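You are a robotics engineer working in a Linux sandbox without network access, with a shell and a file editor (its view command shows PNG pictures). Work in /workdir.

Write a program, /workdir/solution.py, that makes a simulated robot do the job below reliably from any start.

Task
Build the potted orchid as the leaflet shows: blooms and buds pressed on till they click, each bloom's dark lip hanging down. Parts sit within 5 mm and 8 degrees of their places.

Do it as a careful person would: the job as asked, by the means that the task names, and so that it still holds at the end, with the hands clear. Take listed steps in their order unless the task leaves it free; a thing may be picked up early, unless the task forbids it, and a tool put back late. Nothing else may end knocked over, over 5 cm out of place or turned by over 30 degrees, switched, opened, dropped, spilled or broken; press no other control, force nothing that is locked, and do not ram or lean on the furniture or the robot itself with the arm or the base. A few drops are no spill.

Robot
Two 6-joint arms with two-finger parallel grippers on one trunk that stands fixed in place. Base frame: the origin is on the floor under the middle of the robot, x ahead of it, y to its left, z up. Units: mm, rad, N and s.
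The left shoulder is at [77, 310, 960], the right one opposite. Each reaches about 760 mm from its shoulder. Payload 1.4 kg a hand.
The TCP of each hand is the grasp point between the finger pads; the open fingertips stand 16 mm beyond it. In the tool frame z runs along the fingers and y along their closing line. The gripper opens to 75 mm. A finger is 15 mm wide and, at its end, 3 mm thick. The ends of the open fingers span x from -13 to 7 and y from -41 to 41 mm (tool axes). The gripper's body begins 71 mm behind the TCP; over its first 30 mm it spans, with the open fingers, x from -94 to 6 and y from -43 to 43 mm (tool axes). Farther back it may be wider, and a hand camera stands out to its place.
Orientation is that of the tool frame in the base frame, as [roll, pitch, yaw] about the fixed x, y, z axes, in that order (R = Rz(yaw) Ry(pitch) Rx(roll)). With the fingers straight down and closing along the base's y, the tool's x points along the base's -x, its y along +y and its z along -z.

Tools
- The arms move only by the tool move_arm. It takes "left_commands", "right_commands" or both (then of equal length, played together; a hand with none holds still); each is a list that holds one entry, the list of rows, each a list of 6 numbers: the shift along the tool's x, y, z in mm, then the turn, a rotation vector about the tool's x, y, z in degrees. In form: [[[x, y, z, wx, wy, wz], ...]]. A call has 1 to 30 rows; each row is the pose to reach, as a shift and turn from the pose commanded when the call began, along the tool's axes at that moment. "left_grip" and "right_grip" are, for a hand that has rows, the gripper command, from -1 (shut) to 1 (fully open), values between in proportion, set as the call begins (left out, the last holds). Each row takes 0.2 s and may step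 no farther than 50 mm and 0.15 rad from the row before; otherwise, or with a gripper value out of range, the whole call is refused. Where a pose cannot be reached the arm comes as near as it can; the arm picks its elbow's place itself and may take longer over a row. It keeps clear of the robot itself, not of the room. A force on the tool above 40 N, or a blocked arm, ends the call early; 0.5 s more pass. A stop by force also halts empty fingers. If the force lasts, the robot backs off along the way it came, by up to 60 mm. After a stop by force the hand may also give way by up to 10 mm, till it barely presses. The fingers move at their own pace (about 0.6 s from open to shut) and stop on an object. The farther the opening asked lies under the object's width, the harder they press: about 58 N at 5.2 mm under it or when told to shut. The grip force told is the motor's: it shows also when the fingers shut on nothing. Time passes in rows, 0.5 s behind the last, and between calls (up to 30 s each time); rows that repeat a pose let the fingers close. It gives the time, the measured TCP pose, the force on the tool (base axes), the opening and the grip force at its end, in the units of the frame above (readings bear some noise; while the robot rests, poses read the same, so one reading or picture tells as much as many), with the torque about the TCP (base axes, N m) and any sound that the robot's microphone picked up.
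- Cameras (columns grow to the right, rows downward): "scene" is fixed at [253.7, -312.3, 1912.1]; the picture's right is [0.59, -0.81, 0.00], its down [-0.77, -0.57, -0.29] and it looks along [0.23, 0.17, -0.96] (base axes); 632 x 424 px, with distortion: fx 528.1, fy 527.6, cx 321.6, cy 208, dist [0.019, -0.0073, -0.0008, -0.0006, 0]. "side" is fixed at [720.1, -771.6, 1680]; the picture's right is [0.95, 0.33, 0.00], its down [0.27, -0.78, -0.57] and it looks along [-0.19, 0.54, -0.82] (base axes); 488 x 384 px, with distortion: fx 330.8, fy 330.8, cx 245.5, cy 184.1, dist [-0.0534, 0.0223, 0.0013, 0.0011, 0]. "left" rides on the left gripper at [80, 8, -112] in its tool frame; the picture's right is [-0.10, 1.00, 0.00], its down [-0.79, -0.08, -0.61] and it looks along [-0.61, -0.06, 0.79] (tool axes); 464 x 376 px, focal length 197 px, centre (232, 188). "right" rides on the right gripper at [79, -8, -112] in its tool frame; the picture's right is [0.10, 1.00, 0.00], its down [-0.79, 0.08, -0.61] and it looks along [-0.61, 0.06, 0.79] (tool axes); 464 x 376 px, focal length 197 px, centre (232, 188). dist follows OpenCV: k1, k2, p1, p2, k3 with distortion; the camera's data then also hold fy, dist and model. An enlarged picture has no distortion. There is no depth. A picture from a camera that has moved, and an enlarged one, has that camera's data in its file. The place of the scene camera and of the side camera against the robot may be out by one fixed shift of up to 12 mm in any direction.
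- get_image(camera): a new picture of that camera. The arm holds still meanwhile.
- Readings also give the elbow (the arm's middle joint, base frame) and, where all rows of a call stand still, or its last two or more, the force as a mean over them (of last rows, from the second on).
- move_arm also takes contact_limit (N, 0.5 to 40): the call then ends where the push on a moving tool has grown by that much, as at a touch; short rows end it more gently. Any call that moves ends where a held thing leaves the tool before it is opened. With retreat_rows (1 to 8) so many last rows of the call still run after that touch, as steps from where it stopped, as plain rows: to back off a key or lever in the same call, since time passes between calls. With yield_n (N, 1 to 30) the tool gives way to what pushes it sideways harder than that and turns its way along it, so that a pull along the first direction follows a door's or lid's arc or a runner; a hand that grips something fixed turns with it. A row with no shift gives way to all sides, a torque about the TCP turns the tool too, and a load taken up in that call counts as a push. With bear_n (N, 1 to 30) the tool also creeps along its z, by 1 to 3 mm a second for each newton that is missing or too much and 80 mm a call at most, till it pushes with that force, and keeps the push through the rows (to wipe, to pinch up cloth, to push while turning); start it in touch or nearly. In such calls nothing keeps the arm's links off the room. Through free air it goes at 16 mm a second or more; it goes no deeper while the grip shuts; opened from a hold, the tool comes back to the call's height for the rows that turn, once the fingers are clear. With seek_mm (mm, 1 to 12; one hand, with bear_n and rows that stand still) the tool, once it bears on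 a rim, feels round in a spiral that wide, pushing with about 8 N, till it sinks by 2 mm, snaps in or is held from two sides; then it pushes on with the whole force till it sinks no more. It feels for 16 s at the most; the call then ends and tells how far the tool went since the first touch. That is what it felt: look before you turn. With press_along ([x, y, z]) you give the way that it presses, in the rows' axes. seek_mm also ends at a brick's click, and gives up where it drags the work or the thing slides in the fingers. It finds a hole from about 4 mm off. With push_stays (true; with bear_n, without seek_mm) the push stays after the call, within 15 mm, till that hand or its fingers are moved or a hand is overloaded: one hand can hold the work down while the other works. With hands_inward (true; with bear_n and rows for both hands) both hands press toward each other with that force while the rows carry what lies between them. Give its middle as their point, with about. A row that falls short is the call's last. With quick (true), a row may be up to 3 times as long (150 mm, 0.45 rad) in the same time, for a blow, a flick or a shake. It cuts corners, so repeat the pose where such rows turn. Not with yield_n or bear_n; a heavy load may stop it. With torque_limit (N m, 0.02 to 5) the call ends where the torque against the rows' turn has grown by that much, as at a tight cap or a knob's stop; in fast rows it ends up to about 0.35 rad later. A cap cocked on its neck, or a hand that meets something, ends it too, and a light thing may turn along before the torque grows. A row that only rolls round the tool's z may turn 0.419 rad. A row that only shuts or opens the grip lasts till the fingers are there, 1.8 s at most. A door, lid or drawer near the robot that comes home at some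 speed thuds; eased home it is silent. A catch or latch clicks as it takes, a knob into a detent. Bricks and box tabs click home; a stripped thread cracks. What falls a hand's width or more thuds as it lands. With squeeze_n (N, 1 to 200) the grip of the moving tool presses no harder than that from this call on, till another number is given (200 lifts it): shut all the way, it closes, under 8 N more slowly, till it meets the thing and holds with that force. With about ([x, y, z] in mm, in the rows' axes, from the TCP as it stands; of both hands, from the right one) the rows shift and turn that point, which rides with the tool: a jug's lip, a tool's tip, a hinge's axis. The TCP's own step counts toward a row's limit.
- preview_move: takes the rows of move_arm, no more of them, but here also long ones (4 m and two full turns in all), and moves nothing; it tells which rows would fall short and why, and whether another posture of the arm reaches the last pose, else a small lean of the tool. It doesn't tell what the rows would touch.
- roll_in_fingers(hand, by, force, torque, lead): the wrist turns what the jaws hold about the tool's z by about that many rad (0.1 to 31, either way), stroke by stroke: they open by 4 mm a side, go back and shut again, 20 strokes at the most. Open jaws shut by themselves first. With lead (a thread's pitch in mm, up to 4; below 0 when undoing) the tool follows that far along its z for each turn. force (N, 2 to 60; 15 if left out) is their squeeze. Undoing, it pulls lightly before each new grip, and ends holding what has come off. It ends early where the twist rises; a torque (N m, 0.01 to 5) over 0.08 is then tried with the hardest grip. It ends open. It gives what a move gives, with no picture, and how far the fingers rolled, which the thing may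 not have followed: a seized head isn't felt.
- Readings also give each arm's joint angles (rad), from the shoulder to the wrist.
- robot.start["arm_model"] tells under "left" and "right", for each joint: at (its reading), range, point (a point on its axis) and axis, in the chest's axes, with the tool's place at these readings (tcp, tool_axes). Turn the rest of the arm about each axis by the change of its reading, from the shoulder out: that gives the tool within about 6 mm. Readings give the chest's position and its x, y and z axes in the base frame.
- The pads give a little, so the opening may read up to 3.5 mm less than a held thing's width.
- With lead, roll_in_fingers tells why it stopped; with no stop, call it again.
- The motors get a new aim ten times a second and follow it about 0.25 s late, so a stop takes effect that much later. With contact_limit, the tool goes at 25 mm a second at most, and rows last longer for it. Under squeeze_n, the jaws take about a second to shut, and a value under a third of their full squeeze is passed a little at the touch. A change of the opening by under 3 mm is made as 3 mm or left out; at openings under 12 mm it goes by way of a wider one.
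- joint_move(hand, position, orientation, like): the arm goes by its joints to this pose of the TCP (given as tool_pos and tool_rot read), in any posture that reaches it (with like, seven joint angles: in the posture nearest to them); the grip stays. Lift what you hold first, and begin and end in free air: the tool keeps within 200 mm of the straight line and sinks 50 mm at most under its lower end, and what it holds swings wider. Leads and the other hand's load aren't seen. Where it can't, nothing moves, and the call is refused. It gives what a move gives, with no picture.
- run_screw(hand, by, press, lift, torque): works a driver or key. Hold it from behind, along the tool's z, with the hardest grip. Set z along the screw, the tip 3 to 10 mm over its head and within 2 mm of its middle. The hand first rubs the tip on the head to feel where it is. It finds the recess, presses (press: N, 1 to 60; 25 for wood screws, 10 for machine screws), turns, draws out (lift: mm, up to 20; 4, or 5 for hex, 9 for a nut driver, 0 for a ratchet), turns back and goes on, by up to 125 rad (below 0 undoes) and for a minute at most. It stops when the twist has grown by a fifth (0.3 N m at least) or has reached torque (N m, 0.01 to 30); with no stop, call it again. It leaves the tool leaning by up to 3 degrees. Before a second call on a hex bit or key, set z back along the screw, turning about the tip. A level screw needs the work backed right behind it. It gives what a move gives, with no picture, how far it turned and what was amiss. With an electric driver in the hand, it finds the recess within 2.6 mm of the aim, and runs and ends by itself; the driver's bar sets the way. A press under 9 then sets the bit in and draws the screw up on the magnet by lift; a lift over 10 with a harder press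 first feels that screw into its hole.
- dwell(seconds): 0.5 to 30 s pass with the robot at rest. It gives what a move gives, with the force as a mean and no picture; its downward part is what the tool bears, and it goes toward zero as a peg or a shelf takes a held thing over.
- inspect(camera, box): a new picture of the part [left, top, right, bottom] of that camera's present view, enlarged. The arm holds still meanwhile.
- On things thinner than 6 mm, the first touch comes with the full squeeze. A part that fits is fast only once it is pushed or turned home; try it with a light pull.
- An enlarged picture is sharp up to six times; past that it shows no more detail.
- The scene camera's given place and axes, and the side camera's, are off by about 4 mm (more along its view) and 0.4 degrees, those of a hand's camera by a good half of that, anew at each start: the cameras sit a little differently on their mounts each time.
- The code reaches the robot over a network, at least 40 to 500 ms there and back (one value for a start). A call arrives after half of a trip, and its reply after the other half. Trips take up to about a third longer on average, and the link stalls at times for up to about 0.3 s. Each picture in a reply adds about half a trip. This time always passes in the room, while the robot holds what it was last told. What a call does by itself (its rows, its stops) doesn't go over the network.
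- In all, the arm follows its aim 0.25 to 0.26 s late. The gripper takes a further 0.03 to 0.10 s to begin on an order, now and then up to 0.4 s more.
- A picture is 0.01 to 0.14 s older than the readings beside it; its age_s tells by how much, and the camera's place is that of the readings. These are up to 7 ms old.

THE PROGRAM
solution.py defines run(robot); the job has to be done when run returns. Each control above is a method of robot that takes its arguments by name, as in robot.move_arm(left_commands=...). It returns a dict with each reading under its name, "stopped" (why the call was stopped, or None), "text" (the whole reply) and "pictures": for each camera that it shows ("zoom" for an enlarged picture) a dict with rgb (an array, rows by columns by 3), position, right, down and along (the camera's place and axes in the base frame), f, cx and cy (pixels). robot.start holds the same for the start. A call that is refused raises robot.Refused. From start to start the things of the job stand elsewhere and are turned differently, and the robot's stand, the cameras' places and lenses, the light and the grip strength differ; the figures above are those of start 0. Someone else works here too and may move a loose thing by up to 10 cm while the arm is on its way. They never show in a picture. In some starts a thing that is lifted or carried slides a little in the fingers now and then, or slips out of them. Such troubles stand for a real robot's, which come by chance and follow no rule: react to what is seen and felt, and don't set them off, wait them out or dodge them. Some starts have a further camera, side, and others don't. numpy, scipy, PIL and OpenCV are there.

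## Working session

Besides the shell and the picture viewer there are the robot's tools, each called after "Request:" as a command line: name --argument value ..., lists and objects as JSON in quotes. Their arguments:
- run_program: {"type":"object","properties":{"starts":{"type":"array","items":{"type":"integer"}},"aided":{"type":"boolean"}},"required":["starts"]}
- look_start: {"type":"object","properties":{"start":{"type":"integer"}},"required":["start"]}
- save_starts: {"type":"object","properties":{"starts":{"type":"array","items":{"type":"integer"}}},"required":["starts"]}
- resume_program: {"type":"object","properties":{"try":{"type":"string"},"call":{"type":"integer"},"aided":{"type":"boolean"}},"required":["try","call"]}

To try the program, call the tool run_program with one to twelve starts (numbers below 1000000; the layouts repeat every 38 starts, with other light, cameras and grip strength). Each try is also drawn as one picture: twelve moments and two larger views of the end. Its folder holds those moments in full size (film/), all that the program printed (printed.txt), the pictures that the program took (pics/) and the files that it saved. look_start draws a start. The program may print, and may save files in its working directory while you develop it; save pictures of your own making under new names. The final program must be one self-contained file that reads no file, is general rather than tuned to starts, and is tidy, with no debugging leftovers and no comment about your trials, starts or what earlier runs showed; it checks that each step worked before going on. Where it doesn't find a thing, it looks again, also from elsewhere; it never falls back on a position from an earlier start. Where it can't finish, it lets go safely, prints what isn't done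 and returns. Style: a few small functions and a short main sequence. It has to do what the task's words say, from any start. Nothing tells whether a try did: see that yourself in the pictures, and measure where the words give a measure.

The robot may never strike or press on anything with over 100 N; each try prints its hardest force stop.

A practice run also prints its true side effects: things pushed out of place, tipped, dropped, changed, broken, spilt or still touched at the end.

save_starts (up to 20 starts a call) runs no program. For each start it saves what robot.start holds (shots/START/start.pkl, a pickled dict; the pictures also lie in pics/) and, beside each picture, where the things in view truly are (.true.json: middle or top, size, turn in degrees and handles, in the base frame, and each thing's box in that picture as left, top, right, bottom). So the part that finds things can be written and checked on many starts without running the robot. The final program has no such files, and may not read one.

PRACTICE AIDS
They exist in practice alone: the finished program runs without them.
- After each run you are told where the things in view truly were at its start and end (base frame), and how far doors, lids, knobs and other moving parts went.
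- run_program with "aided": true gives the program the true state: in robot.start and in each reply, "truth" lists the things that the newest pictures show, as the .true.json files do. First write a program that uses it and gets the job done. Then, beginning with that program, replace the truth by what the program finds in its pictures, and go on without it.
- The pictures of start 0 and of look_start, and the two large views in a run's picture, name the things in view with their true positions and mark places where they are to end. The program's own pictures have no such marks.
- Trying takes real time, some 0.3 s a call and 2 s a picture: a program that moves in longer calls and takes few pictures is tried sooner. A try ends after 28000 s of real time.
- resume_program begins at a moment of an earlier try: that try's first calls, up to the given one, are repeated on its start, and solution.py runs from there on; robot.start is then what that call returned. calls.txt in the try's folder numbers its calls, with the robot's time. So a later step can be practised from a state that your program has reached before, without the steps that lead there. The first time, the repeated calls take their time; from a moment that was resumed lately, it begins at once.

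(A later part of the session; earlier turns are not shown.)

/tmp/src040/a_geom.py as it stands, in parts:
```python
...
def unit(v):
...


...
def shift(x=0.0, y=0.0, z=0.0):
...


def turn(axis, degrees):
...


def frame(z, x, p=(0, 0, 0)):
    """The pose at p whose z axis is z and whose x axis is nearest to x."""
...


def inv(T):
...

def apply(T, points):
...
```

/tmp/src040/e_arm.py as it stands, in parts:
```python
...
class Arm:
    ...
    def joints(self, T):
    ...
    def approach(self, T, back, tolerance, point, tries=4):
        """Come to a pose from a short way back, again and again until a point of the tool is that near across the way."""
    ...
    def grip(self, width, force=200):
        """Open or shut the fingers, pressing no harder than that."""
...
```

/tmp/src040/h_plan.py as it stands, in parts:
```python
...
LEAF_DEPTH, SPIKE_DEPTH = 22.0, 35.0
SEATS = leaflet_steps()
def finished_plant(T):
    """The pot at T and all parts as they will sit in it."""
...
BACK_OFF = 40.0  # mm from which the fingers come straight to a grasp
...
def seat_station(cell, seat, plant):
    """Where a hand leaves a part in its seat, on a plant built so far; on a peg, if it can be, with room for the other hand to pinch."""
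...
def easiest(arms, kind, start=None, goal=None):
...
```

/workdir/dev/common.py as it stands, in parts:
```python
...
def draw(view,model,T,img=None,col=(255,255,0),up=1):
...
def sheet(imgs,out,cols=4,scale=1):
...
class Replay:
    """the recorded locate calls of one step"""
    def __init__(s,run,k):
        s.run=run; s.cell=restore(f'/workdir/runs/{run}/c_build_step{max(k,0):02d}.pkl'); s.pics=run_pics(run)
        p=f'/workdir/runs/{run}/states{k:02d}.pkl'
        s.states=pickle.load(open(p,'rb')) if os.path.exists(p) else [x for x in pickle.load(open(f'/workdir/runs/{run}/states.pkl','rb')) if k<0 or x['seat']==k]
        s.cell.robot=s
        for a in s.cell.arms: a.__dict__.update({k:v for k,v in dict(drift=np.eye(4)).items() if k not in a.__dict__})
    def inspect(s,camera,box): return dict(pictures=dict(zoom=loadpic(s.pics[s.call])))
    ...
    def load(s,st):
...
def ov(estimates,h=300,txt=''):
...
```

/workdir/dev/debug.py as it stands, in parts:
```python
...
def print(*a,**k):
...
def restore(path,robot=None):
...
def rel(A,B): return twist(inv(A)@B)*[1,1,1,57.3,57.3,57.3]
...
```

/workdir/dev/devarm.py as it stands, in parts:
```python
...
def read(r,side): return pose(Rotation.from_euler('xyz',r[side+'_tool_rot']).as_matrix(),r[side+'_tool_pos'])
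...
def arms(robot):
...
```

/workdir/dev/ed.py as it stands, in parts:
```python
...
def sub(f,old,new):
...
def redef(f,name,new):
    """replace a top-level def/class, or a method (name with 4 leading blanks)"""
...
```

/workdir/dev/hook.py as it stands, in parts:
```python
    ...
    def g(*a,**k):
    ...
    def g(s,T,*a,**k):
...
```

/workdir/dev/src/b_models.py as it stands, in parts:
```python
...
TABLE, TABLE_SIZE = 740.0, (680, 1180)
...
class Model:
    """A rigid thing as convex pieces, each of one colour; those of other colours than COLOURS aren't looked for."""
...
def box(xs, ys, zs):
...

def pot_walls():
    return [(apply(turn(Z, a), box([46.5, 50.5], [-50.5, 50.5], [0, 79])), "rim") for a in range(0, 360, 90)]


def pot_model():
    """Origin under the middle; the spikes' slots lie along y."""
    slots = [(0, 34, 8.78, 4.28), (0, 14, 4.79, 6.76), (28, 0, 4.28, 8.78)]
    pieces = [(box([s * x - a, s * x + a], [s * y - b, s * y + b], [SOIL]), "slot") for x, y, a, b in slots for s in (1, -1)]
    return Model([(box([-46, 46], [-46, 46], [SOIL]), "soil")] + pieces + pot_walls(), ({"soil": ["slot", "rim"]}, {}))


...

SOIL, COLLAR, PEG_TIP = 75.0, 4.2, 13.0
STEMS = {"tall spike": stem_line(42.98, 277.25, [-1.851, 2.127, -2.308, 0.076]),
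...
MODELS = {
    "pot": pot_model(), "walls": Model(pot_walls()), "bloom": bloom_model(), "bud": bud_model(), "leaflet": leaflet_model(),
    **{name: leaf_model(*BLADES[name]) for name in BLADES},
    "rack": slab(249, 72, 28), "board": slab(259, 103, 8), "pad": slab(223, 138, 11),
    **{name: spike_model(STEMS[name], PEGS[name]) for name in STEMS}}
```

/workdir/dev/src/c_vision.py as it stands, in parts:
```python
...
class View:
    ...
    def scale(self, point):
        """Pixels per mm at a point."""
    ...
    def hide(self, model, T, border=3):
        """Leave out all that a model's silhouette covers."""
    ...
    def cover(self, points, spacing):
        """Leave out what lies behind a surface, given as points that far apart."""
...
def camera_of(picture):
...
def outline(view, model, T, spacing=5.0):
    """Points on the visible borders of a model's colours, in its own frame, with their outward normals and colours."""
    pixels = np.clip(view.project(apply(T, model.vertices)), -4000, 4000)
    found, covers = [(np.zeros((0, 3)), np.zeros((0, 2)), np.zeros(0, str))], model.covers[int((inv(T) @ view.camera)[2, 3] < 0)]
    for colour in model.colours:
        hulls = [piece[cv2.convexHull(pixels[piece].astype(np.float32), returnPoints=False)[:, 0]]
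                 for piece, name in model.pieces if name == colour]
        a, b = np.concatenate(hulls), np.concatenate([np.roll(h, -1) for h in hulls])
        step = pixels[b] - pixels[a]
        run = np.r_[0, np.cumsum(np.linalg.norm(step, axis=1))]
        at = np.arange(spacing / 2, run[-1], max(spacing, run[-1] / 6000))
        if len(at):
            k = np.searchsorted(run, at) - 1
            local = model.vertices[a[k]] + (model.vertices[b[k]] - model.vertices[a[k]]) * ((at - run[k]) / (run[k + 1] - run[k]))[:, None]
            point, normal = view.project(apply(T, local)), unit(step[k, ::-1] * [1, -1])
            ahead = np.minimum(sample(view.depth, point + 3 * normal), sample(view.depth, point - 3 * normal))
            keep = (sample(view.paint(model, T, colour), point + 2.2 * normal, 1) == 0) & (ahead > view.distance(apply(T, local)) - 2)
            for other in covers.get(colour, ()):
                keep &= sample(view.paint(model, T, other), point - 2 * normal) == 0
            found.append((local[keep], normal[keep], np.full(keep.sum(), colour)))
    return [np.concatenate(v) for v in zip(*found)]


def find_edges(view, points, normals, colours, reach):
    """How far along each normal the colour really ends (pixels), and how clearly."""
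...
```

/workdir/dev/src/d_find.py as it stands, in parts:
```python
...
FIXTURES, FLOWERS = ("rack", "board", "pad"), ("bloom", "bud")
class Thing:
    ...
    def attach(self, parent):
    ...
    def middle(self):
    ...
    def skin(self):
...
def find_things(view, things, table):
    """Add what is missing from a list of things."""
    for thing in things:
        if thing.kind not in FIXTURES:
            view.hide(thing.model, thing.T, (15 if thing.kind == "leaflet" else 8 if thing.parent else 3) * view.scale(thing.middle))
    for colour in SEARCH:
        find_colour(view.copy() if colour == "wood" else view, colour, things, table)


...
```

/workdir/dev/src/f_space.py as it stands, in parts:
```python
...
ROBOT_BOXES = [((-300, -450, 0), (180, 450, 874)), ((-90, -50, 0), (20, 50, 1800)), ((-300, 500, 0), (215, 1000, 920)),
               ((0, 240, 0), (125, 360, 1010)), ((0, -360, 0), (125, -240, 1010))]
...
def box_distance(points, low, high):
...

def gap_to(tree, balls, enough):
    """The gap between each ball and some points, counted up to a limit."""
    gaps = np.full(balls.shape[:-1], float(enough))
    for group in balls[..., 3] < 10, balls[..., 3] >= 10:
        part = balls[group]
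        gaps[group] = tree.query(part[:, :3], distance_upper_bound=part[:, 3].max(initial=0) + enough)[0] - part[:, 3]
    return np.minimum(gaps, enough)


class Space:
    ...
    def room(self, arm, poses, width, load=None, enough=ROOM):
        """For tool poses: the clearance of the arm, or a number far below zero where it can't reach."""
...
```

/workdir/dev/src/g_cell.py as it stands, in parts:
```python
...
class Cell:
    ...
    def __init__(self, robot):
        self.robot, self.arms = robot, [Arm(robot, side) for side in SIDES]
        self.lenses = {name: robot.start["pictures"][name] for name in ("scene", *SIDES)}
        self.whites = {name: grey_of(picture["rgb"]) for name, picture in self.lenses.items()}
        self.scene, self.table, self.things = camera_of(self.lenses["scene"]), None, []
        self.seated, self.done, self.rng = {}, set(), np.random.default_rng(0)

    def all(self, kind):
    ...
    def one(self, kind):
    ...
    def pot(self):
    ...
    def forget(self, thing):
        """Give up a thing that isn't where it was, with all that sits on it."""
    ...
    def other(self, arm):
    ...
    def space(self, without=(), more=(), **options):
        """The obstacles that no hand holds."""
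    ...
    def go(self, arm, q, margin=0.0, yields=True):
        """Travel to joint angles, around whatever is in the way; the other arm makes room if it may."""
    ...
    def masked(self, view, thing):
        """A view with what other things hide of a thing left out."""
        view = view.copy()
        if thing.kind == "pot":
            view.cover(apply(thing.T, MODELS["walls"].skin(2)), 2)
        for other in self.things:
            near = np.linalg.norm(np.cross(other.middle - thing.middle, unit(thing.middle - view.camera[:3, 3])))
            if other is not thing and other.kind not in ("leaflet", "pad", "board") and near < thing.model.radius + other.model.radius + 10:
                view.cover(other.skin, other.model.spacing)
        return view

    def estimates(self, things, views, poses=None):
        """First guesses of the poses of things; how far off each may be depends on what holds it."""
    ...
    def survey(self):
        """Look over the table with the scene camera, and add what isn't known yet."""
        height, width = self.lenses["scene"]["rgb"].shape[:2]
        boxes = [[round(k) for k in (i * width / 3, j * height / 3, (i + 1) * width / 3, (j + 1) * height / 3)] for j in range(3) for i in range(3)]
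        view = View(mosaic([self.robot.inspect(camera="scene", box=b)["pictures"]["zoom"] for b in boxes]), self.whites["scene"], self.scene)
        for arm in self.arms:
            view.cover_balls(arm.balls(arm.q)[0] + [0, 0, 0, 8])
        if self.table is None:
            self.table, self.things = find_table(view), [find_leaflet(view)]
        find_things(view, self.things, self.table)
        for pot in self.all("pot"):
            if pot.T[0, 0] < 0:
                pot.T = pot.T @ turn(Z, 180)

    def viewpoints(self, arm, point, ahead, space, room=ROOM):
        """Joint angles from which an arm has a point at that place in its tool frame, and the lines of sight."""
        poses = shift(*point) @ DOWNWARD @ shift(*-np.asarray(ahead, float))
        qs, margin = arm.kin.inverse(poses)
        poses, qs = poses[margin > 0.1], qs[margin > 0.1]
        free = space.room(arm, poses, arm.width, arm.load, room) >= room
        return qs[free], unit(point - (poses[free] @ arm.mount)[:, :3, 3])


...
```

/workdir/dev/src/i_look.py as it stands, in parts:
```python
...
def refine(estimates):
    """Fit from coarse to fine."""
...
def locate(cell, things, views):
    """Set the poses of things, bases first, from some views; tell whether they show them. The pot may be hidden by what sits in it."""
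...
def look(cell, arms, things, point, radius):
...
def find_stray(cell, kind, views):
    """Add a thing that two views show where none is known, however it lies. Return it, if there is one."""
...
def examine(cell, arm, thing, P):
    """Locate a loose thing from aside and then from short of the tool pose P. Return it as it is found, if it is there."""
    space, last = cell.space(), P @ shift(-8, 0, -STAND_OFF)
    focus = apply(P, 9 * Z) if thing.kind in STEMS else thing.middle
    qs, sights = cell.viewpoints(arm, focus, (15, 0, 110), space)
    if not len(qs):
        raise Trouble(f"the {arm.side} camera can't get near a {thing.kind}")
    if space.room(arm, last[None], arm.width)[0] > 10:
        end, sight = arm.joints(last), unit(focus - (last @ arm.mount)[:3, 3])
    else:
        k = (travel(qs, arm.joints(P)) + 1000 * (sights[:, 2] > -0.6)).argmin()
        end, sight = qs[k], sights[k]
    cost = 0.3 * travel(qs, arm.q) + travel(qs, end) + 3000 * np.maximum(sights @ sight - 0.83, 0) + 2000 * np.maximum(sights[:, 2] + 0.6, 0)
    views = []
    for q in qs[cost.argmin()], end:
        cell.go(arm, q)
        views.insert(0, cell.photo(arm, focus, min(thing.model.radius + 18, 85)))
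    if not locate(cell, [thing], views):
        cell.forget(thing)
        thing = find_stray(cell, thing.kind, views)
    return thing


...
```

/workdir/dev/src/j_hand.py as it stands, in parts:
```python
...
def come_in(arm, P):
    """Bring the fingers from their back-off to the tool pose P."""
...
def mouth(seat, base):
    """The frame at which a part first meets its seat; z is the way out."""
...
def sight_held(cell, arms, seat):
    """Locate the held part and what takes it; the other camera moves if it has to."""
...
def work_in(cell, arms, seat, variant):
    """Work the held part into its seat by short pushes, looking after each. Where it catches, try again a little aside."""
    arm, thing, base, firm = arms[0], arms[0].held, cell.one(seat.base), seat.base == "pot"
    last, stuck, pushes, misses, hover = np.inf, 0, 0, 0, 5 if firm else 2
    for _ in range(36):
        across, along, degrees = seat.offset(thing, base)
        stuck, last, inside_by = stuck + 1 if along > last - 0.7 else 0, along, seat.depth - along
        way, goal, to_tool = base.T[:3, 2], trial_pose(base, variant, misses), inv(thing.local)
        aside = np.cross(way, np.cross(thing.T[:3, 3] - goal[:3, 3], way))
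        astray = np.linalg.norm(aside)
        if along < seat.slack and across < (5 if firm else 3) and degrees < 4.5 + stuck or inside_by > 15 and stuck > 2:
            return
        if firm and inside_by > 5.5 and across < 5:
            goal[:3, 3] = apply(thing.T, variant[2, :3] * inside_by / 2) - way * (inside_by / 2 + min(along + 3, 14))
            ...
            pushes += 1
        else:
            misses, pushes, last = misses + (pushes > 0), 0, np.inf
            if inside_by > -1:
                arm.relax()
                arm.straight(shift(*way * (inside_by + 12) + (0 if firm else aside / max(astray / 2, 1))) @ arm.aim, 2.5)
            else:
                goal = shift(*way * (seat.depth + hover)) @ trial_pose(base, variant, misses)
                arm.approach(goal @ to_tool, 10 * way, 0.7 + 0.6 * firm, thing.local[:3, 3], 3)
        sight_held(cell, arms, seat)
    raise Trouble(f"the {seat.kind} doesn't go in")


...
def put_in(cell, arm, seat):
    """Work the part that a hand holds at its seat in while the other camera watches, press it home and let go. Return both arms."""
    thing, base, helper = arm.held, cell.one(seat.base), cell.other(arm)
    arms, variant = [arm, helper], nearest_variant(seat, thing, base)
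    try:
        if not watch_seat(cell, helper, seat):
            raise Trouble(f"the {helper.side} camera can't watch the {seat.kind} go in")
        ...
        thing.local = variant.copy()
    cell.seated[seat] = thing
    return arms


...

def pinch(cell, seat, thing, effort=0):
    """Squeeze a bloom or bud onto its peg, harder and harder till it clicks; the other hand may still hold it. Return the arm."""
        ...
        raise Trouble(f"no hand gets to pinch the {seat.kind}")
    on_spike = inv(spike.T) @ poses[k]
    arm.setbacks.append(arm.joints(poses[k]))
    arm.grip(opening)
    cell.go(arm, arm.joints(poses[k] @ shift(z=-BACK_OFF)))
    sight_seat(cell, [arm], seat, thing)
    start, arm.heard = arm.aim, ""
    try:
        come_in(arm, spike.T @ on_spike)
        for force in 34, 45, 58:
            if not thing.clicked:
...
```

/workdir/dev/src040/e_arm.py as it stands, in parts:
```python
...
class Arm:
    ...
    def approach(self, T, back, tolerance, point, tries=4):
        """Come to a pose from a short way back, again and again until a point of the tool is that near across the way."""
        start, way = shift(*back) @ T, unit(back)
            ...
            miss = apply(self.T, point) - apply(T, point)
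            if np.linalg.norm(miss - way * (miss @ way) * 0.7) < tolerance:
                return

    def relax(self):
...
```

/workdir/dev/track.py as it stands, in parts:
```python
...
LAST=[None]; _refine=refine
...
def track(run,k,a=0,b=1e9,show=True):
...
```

View /tmp/m.png

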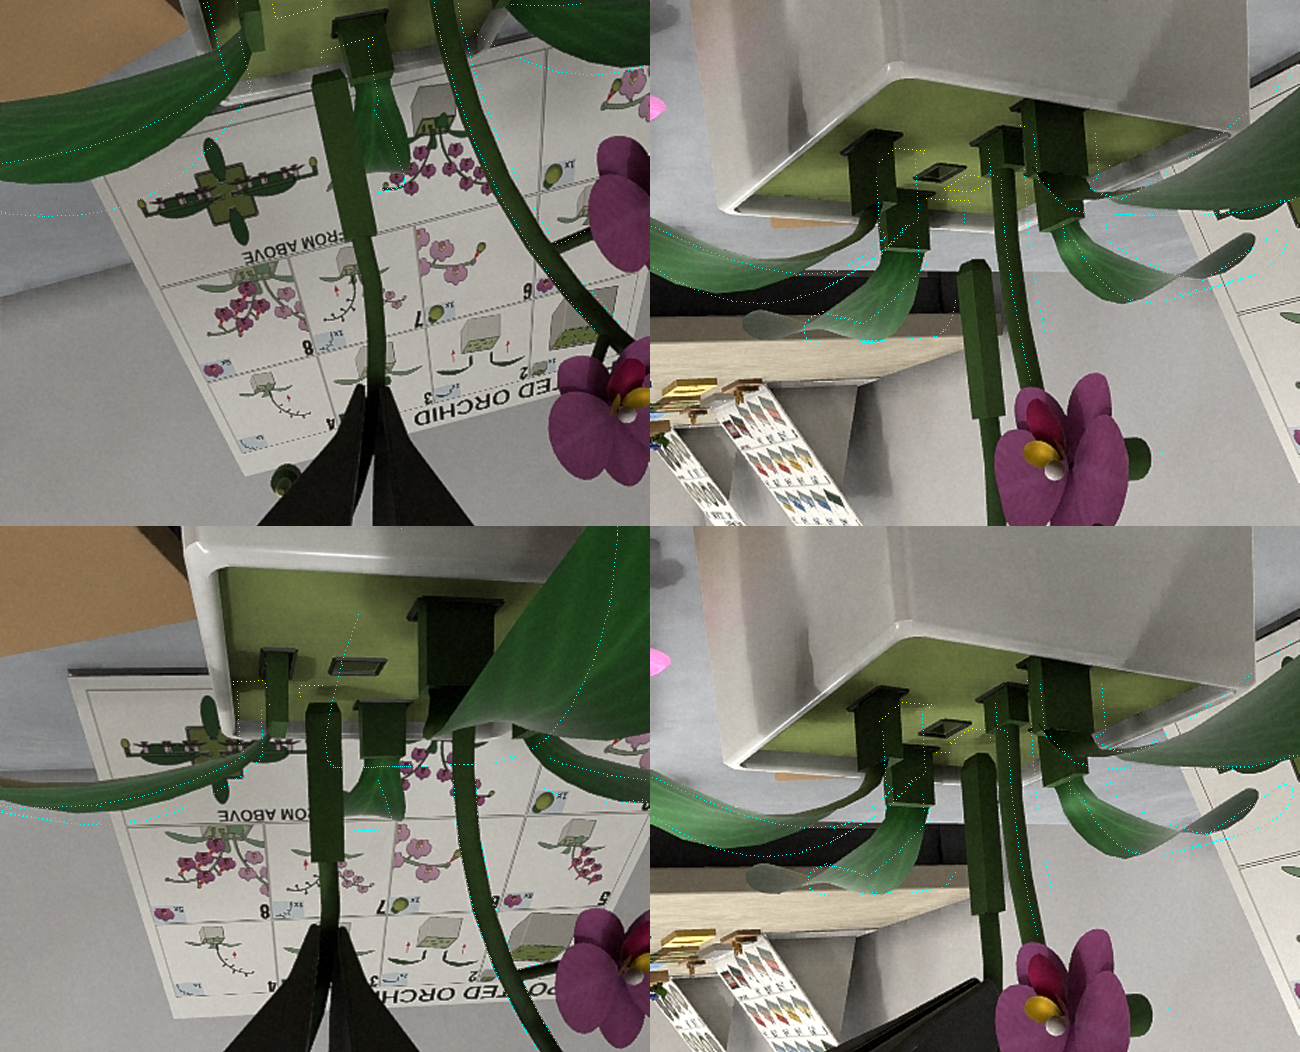

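```bash
cd /workdir/dev; export OMP_NUM_THREADS=1 OPENBLAS_NUM_THREADS=1; cat > /tmp/v6.py <<'EOF'
exec(open('/workdir/dev/common.py').read())
def walls(z0,z1,c): return [(apply(turn(Z, a), box([46.5, 50.5], [-50.5, 50.5], [z0, z1])), c) for a in range(0, 360, 90)]
def mk(h):
    slots = [(0, 34, 8.78, 4.28), (0, 14, 4.79, 6.76), (28, 0, 4.28, 8.78)]
    pieces = [(box([s * x - a, s * x + a], [s * y - b, s * y + b], [SOIL]), "slot") for x, y, a, b in slots for s in (1, -1)]
    return Model([(box([-h, h], [-h, h], [SOIL]), "soil")] + pieces + walls(0,SOIL,None)+walls(SOIL,79,'rim'), ({"soil": ["slot", "rim"]}, {}))
ims=[]; D=[]
for run in '040_start1','040_start3','040_start10','040_start12':
  for k in 0,1,2,3,4:
    if not os.path.exists(f'/workdir/runs/{run}/states{k:02d}.pkl'): continue
    rp=Replay(run,k); cell=rp.cell
    for st in [s for s in rp.states if s['stack'][0]=='sight_seat'][-2:]:
        things,views=rp.load(st); cell.pot.T=st['after'][0]
        for v in views:
            v.doubt=v.doubt*0+[.1,.1,.1,.0003,.0003,.0003]; cell.pot.T=st['after'][0]
            e=refine(cell.estimates([cell.pot],[v]))[0]
            if e.share<0.8 or e.each[0][1]<60: continue
            mv=e.views[0]; a,n,c=outline(mv,mk(46),e.T); s=c=='soil'
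            if s.sum()<10: continue
            off,clear=find_edges(mv,apply(e.T,a[s]),n[s],c[s],6); g=clear>0.3
            sc=mv.scale(apply(e.T,a[s])); el=np.degrees(np.arcsin(unit(mv.camera[:3,3]-apply(e.T,SOIL*Z))[2]))
            print(run,k,'elev %.0f'%el,s.sum(),'clear %.2f'%g.mean(),'off mm',np.percentile(off[g]/sc[g],[20,50,80]).round(2) if g.any() else '')
            ims.append(draw(mv,mk(46),e.T))
sheet(ims[::4][:6],'/tmp/m.png',3)
EOF
python /tmp/v6.py
```

```text
040_start1 0 elev 57 13 clear 0.31 off mm [-0.76 -0.04 -0.03]
040_start3 1 elev 20 20 clear 0.95 off mm [-0.83 -0.74 -0.61]
040_start3 1 elev 20 25 clear 1.00 off mm [-0.65 -0.62 -0.57]
040_start3 2 elev 32 37 clear 1.00 off mm [-0.28 -0.2  -0.13]
040_start3 2 elev 38 35 clear 1.00 off mm [-0.26 -0.2  -0.12]
040_start10 1 elev 20 30 clear 0.97 off mm [-0.87 -0.54 -0.36]
040_start10 1 elev 20 40 clear 1.00 off mm [-0.49 -0.31 -0.21]
040_start10 4 elev 53 21 clear 1.00 off mm [-0.35 -0.26 -0.14]
040_start10 4 elev 52 23 clear 0.91 off mm [-0.41 -0.27 -0.17]
040_start12 1 elev 27 19 clear 1.00 off mm [-0.83 -0.66 -0.55]
040_start12 1 elev 27 26 clear 0.96 off mm [-0.51 -0.46 -0.33]
040_start12 2 elev 13 33 clear 1.00 off mm [-0.66 -0.45 -0.12]
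040_start12 2 elev 20 27 clear 0.96 off mm [-0.57 -0.45 -0.26]
040_start12 4 elev 54 20 clear 1.00 off mm [-0.2  -0.15 -0.06]
040_start12 4 elev 55 22 clear 1.00 off mm [-0.19 -0.13  0.11]
```

View /tmp/m.png

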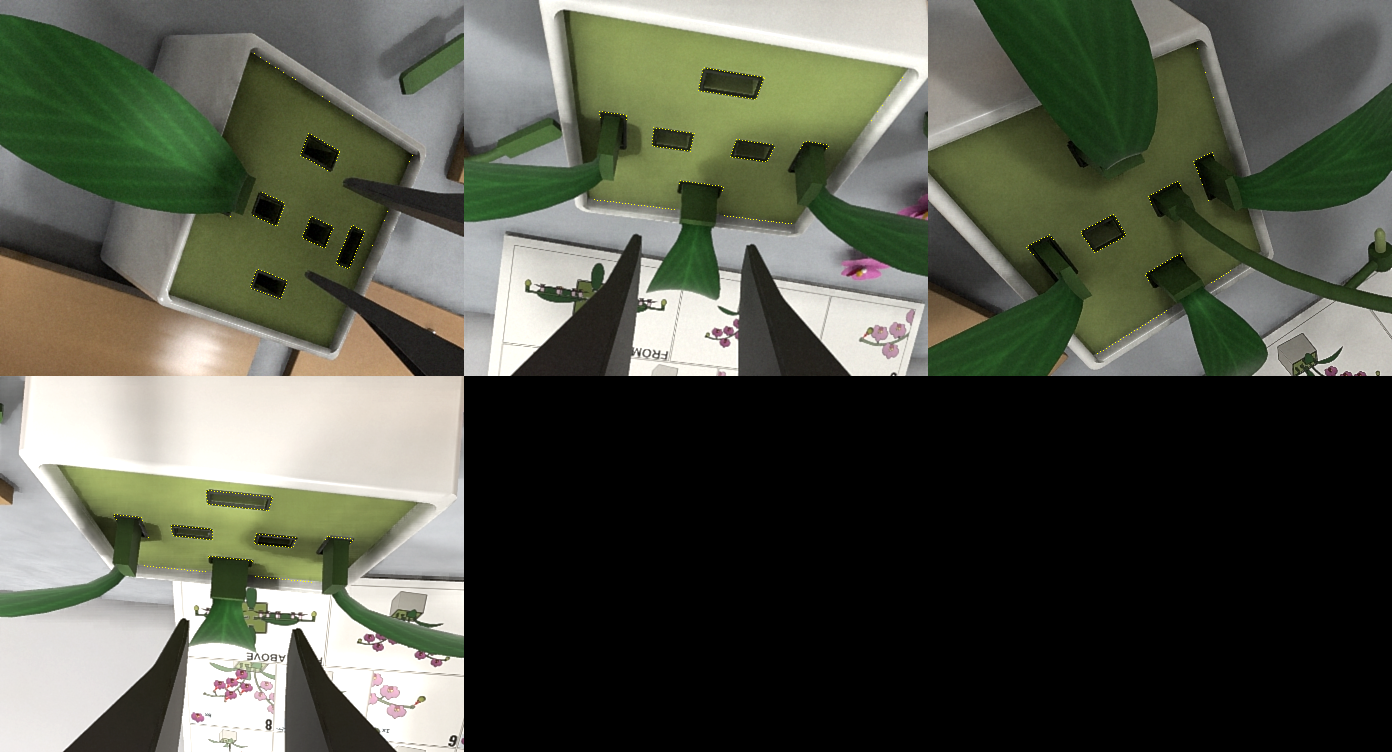

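```bash
cd /workdir/dev; export OMP_NUM_THREADS=1 OPENBLAS_NUM_THREADS=1; cat > /tmp/e3.py <<'EOF'
import sys; sys.path.insert(0,'/workdir/dev')
from ed import *
redef('b','pot_walls','''
def pot_walls(low, high, colour=None):
    return [(apply(turn(Z, a), box([46.5, 50.5], [-50.5, 50.5], [low, high])), colour) for a in range(0, 360, 90)]
''')
sub('b','''    return Model([(box([-46, 46], [-46, 46], [SOIL]), "soil")] + pieces + pot_walls(), ({"soil": ["slot", "rim"]}, {}))''',
'''    pieces = [(box([-46, 46], [-46, 46], [SOIL - 0.5]), "soil")] + pieces + pot_walls(0, SOIL) + pot_walls(SOIL, RIM, "rim")
    return Model(pieces, ({"soil": ["slot", "rim"], "slot": ["rim"]}, {}))''')
sub('b','SOIL, COLLAR, PEG_TIP = 75.0, 4.2, 13.0','SOIL, RIM, COLLAR, PEG_TIP = 75.0, 79.0, 4.2, 13.0')
sub('b','Model(pot_walls())','Model(pot_walls(0, RIM))')
sub('g','''            view.cover(apply(thing.T, MODELS["walls"].skin(2)), 2)
''','''            walls = apply(thing.T, MODELS["walls"].skin(2))
            view.cover(walls[(walls - thing.middle)[:, :2] @ unit((view.camera[:3, 3] - thing.middle)[:2]) > 25], 2)
''')
redef('j','sight_seat','''
def bring_pot_along(pot, spike, before):
    """Put a change of a spike's pose in the pot down to the pot, as far as the play in its slot doesn't explain it."""
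    T, root, yaw = spike.T, SPIKE_DEPTH * Y, np.degrees(np.arctan2(-spike.local[1, 2], -spike.local[0, 2]))
    turned = pot.T @ turn(Z, yaw - np.clip(yaw, -4.5, 4.5))
    pot.T = shift(*apply(T, root) - apply(turned @ before, root)) @ turned
    spike.T = T


def sight_seat(cell, arms, seat, thing):
    """Locate a part and what takes it; tell whether both are seen."""
    base = cell.one(seat.base)
    if base is cell.pot:
        return look(cell, arms, [base, thing], (mouth(seat, base)[:3, 3] + thing.T[:3, 3]) / 2 + 12 * Z, 75)
    before = base.local
    seen = look(cell, arms, [base, thing], (mouth(seat, base)[:3, 3] + thing.middle) / 2, 48)
    bring_pot_along(cell.pot, base, before)
    return seen
''')
sub('j','''    on_spike = inv(spike.T) @ poses[k]
    arm.setbacks.append(arm.joints(poses[k]))
    arm.grip(opening)
    cell.go(arm, arm.joints(poses[k] @ shift(z=-BACK_OFF)))
    sight_seat(cell, [arm], seat, thing)
    start, arm.heard = arm.aim, ""
    try:
        come_in(arm, spike.T @ on_spike)
''','''    arm.setbacks.append(arm.joints(poses[k]))
    arm.grip(opening)
    cell.go(arm, arm.joints(poses[k] @ shift(z=-BACK_OFF)))
    start, arm.heard = arm.aim, ""
    try:
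        come_in(arm, aim_pinch(cell, arm, seat, thing, poses[k]))
''')
sub('j','''def pinch(cell, seat, thing, effort=0):''','''def aim_pinch(cell, arm, seat, thing, P):
    """A tool pose at a peg, set right by a look. While the other hand holds the part, its own view of things is kept."""
    spike, holder, known = cell.one(seat.base), thing.parent, [(part, part.local) for part in cell.things]
    on_spike = inv(spike.T) @ P
    thing.attach(spike)
    sight_seat(cell, [arm], seat, thing)
    P, thing.parent = spike.T @ on_spike, holder
    for part, local in known if holder is not spike else ():
        part.local = local
    return P


def pinch(cell, seat, thing, effort=0):''')
sub('j','''    cell.seated[seat] = thing
    return arms
''','''    cell.seated[seat] = thing
    return arms if base is cell.pot else [arm]
''')
sub('j','press it home and let go. Return both arms."""','press it home and let go. Return the arms that see it."""')
sub('e','''        """Come to a pose from a short way back, again and again until a point of the tool is that near across the way."""''',
'''        """Come to a pose from a short way back, again and again until a point of the tool is that near across the way. Return the miss."""''')
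sub('e','''            if np.linalg.norm(miss - way * (miss @ way) * 0.7) < tolerance:
                return
''','''            miss = np.linalg.norm(miss - way * (miss @ way) * 0.7)
            if miss < tolerance:
                break
        return miss
''')
sub('j','''    last, stuck, pushes, misses, hover = np.inf, 0, 0, 0, 5 if firm else 2
    for _ in range(36):
''','''    last, stuck, pushes, misses, hindered, hover = np.inf, 0, 0, 0, 0, 5 if firm else 2
    for _ in range(36):
''')
sub('j','''                arm.approach(goal @ to_tool, 10 * way, 0.7 + 0.6 * firm, thing.local[:3, 3], 3)
        sight_held(cell, arms, seat)
''','''                hindered += arm.approach(goal @ to_tool, 10 * way, 0.7 + 0.6 * firm, thing.local[:3, 3], 3) > 3 + firm
        if hindered > 3 or misses > 6:
            break
        sight_held(cell, arms, seat)
''')
EOF
python /tmp/e3.py; cat > /tmp/v7.py <<'EOF'
import sys; A=sys.argv[1:]; sys.argv=['x']; __name__='m'
exec(open('/workdir/dev/track.py').read())
ims=[]
for spec in A:
    run,k=spec.split(':'); rp=Replay('040_start'+run,int(k))
    for st in rp.states:
        if st['stack'][0] in ('examine','check_hold'):
            things,views=rp.load(st); LAST.clear(); b=things[0].T; ok=locate(rp.cell,things,views); es=max(LAST,key=lambda e:(np.allclose(e[0].T,things[0].T),e[0].share))
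            print(spec,st['n'],st['stack'][0],things[0].kind,'old',st['ok'],'new',ok,'%.2f'%es[0].share,es[0].each,rel(b,things[0].T).round(1),'vs old',rel(st['after'][0],things[0].T).round(1))
            ims.append(ov(es,280,'%s %d'%(spec,st['n'])))
sheet(ims[:12],'/tmp/m.png',2)
EOF
python /tmp/v7.py 1:0 10:2 12:2 | sed 's/np.int64//g'
```

```text
1:0 163 examine long leaf old True new True 0.61 [((83), 145), ((129), 199)] [-0.6  2.5 -3.   0.3  0.2  0.2] vs old [ 0.  0.  0. -0. -0. -0.]
1:0 173 check_hold long leaf old True new True 0.70 [((52), 68)] [-3.   0.4  0.1  0.5  6.2  1.6] vs old [ 0.  0.  0. -0. -0. -0.]
10:2 234 examine short leaf old False new False 0.32 [((111), 159), ((4), 193)] [-0. -0.  0. -0.  0. -0.] vs old [-0. -0.  0. -0.  0. -0.]
10:2 259 examine short leaf old False new False 0.30 [((101), 157), ((6), 198)] [ 0. -0. -0.  0.  0. -0.] vs old [ 0. -0. -0.  0.  0. -0.]
10:2 285 examine short leaf old True new True 0.69 [((107), 161), ((125), 171)] [0.7 4.3 2.1 0.6 0.6 0.2] vs old [ 0.  0.  0.  0.  0. -0.]
10:2 289 examine short leaf old True new True 0.87 [((94), 119), ((130), 133)] [ 2.2 -1.3  0.1  0.1 -0.9 -0.6] vs old [ 0.  0. -0.  0. -0. -0.]
10:2 298 check_hold short leaf old True new True 0.84 [((85), 95)] [ 3.3  0.5 -4.2  0.3 -3.7 -0.1] vs old [-0.  0. -0. -0. -0. -0.]
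10:2 300 check_hold short leaf old True new True 0.65 [((64), 93)] [-0.3  0.1  0.1  0.2  0.2  0.1] vs old [-0. -0.  0.  0. -0. -0.]
10:2 313 check_hold short leaf old True new True 0.79 [((53), 61)] [-1.9  0.2  2.8 -0.1  4.2 -0.1] vs old [ 0.  0.  0. -0. -0. -0.]
12:2 323 examine short leaf old True new True 0.75 [((92), 161), ((147), 153)] [-0.2  1.8  1.8  0.7 -0.1 -0.8] vs old [0. 0. 0. 0. 0. 0.]
12:2 333 check_hold short leaf old True new True 0.79 [((45), 51)] [-0.7 -0.  -0.8  0.1  3.5  0.5] vs old [ 0.  0. -0.  0. -0. -0.]
```

View /tmp/m.png

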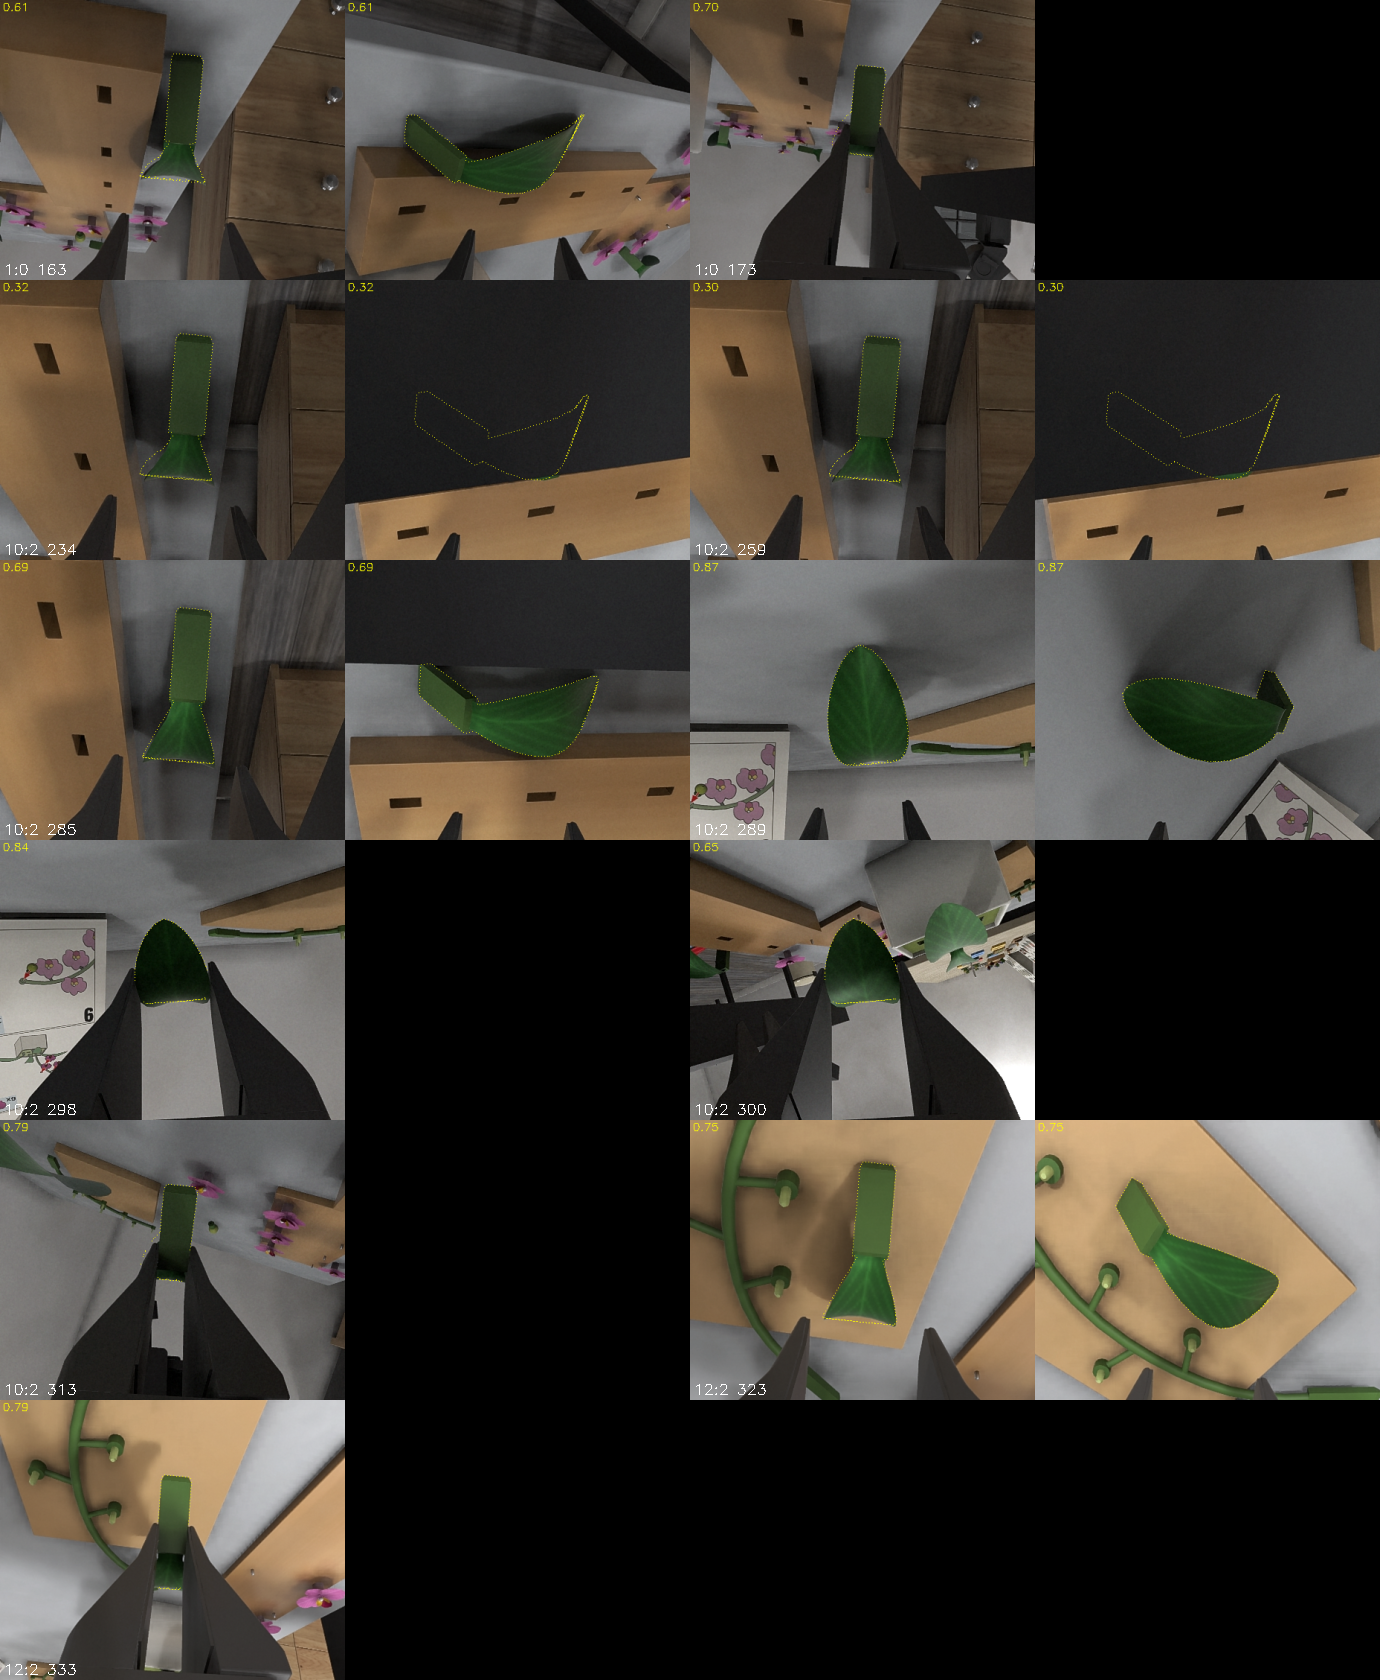

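```bash
cd /workdir/dev; export OMP_NUM_THREADS=1 OPENBLAS_NUM_THREADS=1; cat > /tmp/e4.py <<'EOF'
import sys; sys.path.insert(0,'/workdir/dev')
from ed import *
sub('c','''            found.append((local[keep], normal[keep], np.full(keep.sum(), colour)))
''','''            cells = np.round(np.c_[point / spacing * 1.4, normal * 0.8]) @ [1e6, 1e2, 10, 1]
            keep = np.flatnonzero(keep)[np.unique(cells[keep], return_index=True)[1]]
            found.append((local[keep], normal[keep], np.full(len(keep), colour)))
''')
sub('f','''def gap_to(tree''','''def past_robot(eyes, point):
    """Whether the lines of sight from some places to a point miss the robot's stand."""
    rays = point + np.multiply.outer(np.linspace(0.1, 1, 12), eyes - point)
    return np.all([box_distance(rays, *corners).min(0) > 0 for corners in ROBOT_BOXES], 0)


def gap_to(tree''')
sub('g','''        free = space.room(arm, poses, arm.width, arm.load, room) >= room
        return qs[free], unit(point - (poses[free] @ arm.mount)[:, :3, 3])''','''        eyes = (poses @ arm.mount)[:, :3, 3]
        free = (space.room(arm, poses, arm.width, arm.load, room) >= room) & past_robot(eyes, point)
        return qs[free], unit(point - eyes[free])''')
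sub('i','''    if space.room(arm, last[None], arm.width)[0] > 10:
''','''    if space.room(arm, last[None], arm.width)[0] > 10 and past_robot((last @ arm.mount)[:3, 3], focus):
''')
sub('i','''        cell.forget(thing)
        thing = find_stray(cell, thing.kind, views)''','''        cell.forget(thing)
        cell.missed.append(thing)
        thing = find_stray(cell, thing.kind, views)''')
sub('g','''        self.scene, self.table, self.things = camera_of(self.lenses["scene"]), None, []
''','''        self.scene, self.table, self.things, self.missed = camera_of(self.lenses["scene"]), None, [], []
''')
sub('g','''        """Look over the table with the scene camera, and add what isn't known yet."""''',
'''        """Look over the table with the scene camera, and add what isn't known yet, but not where close looks have twice found nothing."""''')
sub('g','''        find_things(view, self.things, self.table)
        for pot''','''        for one, other in itertools.combinations(self.missed, 2):
            if np.linalg.norm(one.middle - other.middle) < 15:
                view.hide(one.model, one.T, 3 * view.scale(one.middle))
        find_things(view, self.things, self.table)
        for pot''')
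sub('d','(15 if thing.kind == "leaflet" else 8 if thing.parent else 3)','(15 if thing.kind == "leaflet" or thing.parent else 3)')
sub('k','tries=6','tries=8')
sub('common.py','''        s.cell.robot=s
''','''        s.cell.robot=s; s.cell.missed=[]
''')
EOF
python /tmp/e4.py; cat > /tmp/v8.py <<'EOF'
exec(open('/workdir/dev/common.py').read())
cell=restore('/workdir/runs/040_start1/c_build_step01.pkl'); cell.missed=[]
print(cell.pot.T.round(3), cell.table, [(t.kind,t.middle.round(),np.degrees(np.arctan2(t.T[1,0],t.T[0,0])).round()) for t in cell.things if t.kind in FIXTURES+('leaflet',) or 'leaf' in t.kind])
for a in cell.arms: a.setbacks=[]; a.tried=[]; print(a.offsets.round(3))
pot=cell.pot.T
for dx in 0,-10,-20:
  for y in -120,-86,-50,-15,30,80:
    T=frame(Z,pot[:3,0],(pot[0,3]+dx,y,TABLE)); pl=finished_plant(T)
    print(dx,y,[ '%.1f'%easiest(cell.arms,s.kind,goal=seat_station(cell,s,pl[:i+1])) for i,s in enumerate(SEATS[:5])],flush=True)
EOF
python /tmp/v8.py; grep -n "choose_pot_place" -A3 ../runs/040_start1/log.txt | head; grep -n "drag_pot" ../runs/040_start1/log.txt
```

```text
[[  1.     0.02   0.   518.86]
 [ -0.02   1.     0.   -86.98]
 [  0.    -0.     1.   739.96]
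 [  0.     0.     0.     1.  ]] [[ 344.03 -587.98]
 [1024.03  592.02]] [('leaflet', array([886., -54., 868.]), np.float64(-7.0)), ('pad', array([ 659., -325.,  745.]), np.float64(7.0)), ('board', array([ 455., -292.,  744.]), np.float64(-0.0)), ('pad', array([745., 318., 745.]), np.float64(153.0)), ('board', array([471., 281., 744.]), np.float64(3.0)), ('rack', array([429.,   3., 754.]), np.float64(-0.0)), ('long leaf', array([521.,   4., 818.]), np.float64(89.0)), ('long leaf', array([575., 319., 749.]), np.float64(68.0)), ('short leaf', array([ 458., -496.,  749.]), np.float64(-104.0)), ('short leaf', array([423., 525., 753.]), np.float64(95.0))]
[-0.06  0.01 -0.02  0.13  0.02 -0.01]
[ 0.06  0.01 -0.   -0.06 -0.01 -0.  ]
0 -120 ['0.3', '2.3', '0.3', '4.3', '0.2']
0 -86 ['0.3', 'inf', '0.3', 'inf', '0.3']
0 -50 ['0.3', 'inf', '0.3', 'inf', '0.2']
0 -15 ['0.3', 'inf', '0.3', 'inf', '0.2']
0 30 ['0.4', '4.7', '0.3', 'inf', '0.2']
0 80 ['0.6', '1.3', '0.3', '2.5', '0.2']
-10 -120 ['0.3', '1.7', '0.3', '4.1', '0.3']
-10 -86 ['0.3', '2.8', '0.3', 'inf', '0.3']
-10 -50 ['0.3', 'inf', '0.3', 'inf', '0.3']
-10 -15 ['0.3', 'inf', '0.3', 'inf', '0.2']
-10 30 ['0.3', '4.7', '0.3', '4.3', '0.2']
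-10 80 ['0.5', '1.3', '0.3', '2.3', '0.2']
-20 -120 ['0.3', '0.9', '0.3', '2.5', '0.3']
-20 -86 ['0.3', '1.8', '0.3', '4.2', '0.3']
-20 -50 ['0.3', '4.4', '0.3', 'inf', '0.3']
-20 -15 ['0.3', 'inf', '0.3', 'inf', '0.2']
-20 30 ['0.3', '6.6', '0.3', '4.0', '0.2']
-20 80 ['0.4', '1.4', '0.3', '1.7', '0.2']
7: [64|182] choose_pot_place
8-  [64|182] -> T[523. -90. 740.] cpu 9.4
9- [64|182] find_stopover long leaf@[472 -32 768] S[ 523. -124.  794.] [pot@[523 -90 780],long leaf@[523   0 821]]
10-  [64|182] -> [40.0,S[550. 263. 740.]] cpu 8.0
60: [118|328] drag_pot
```

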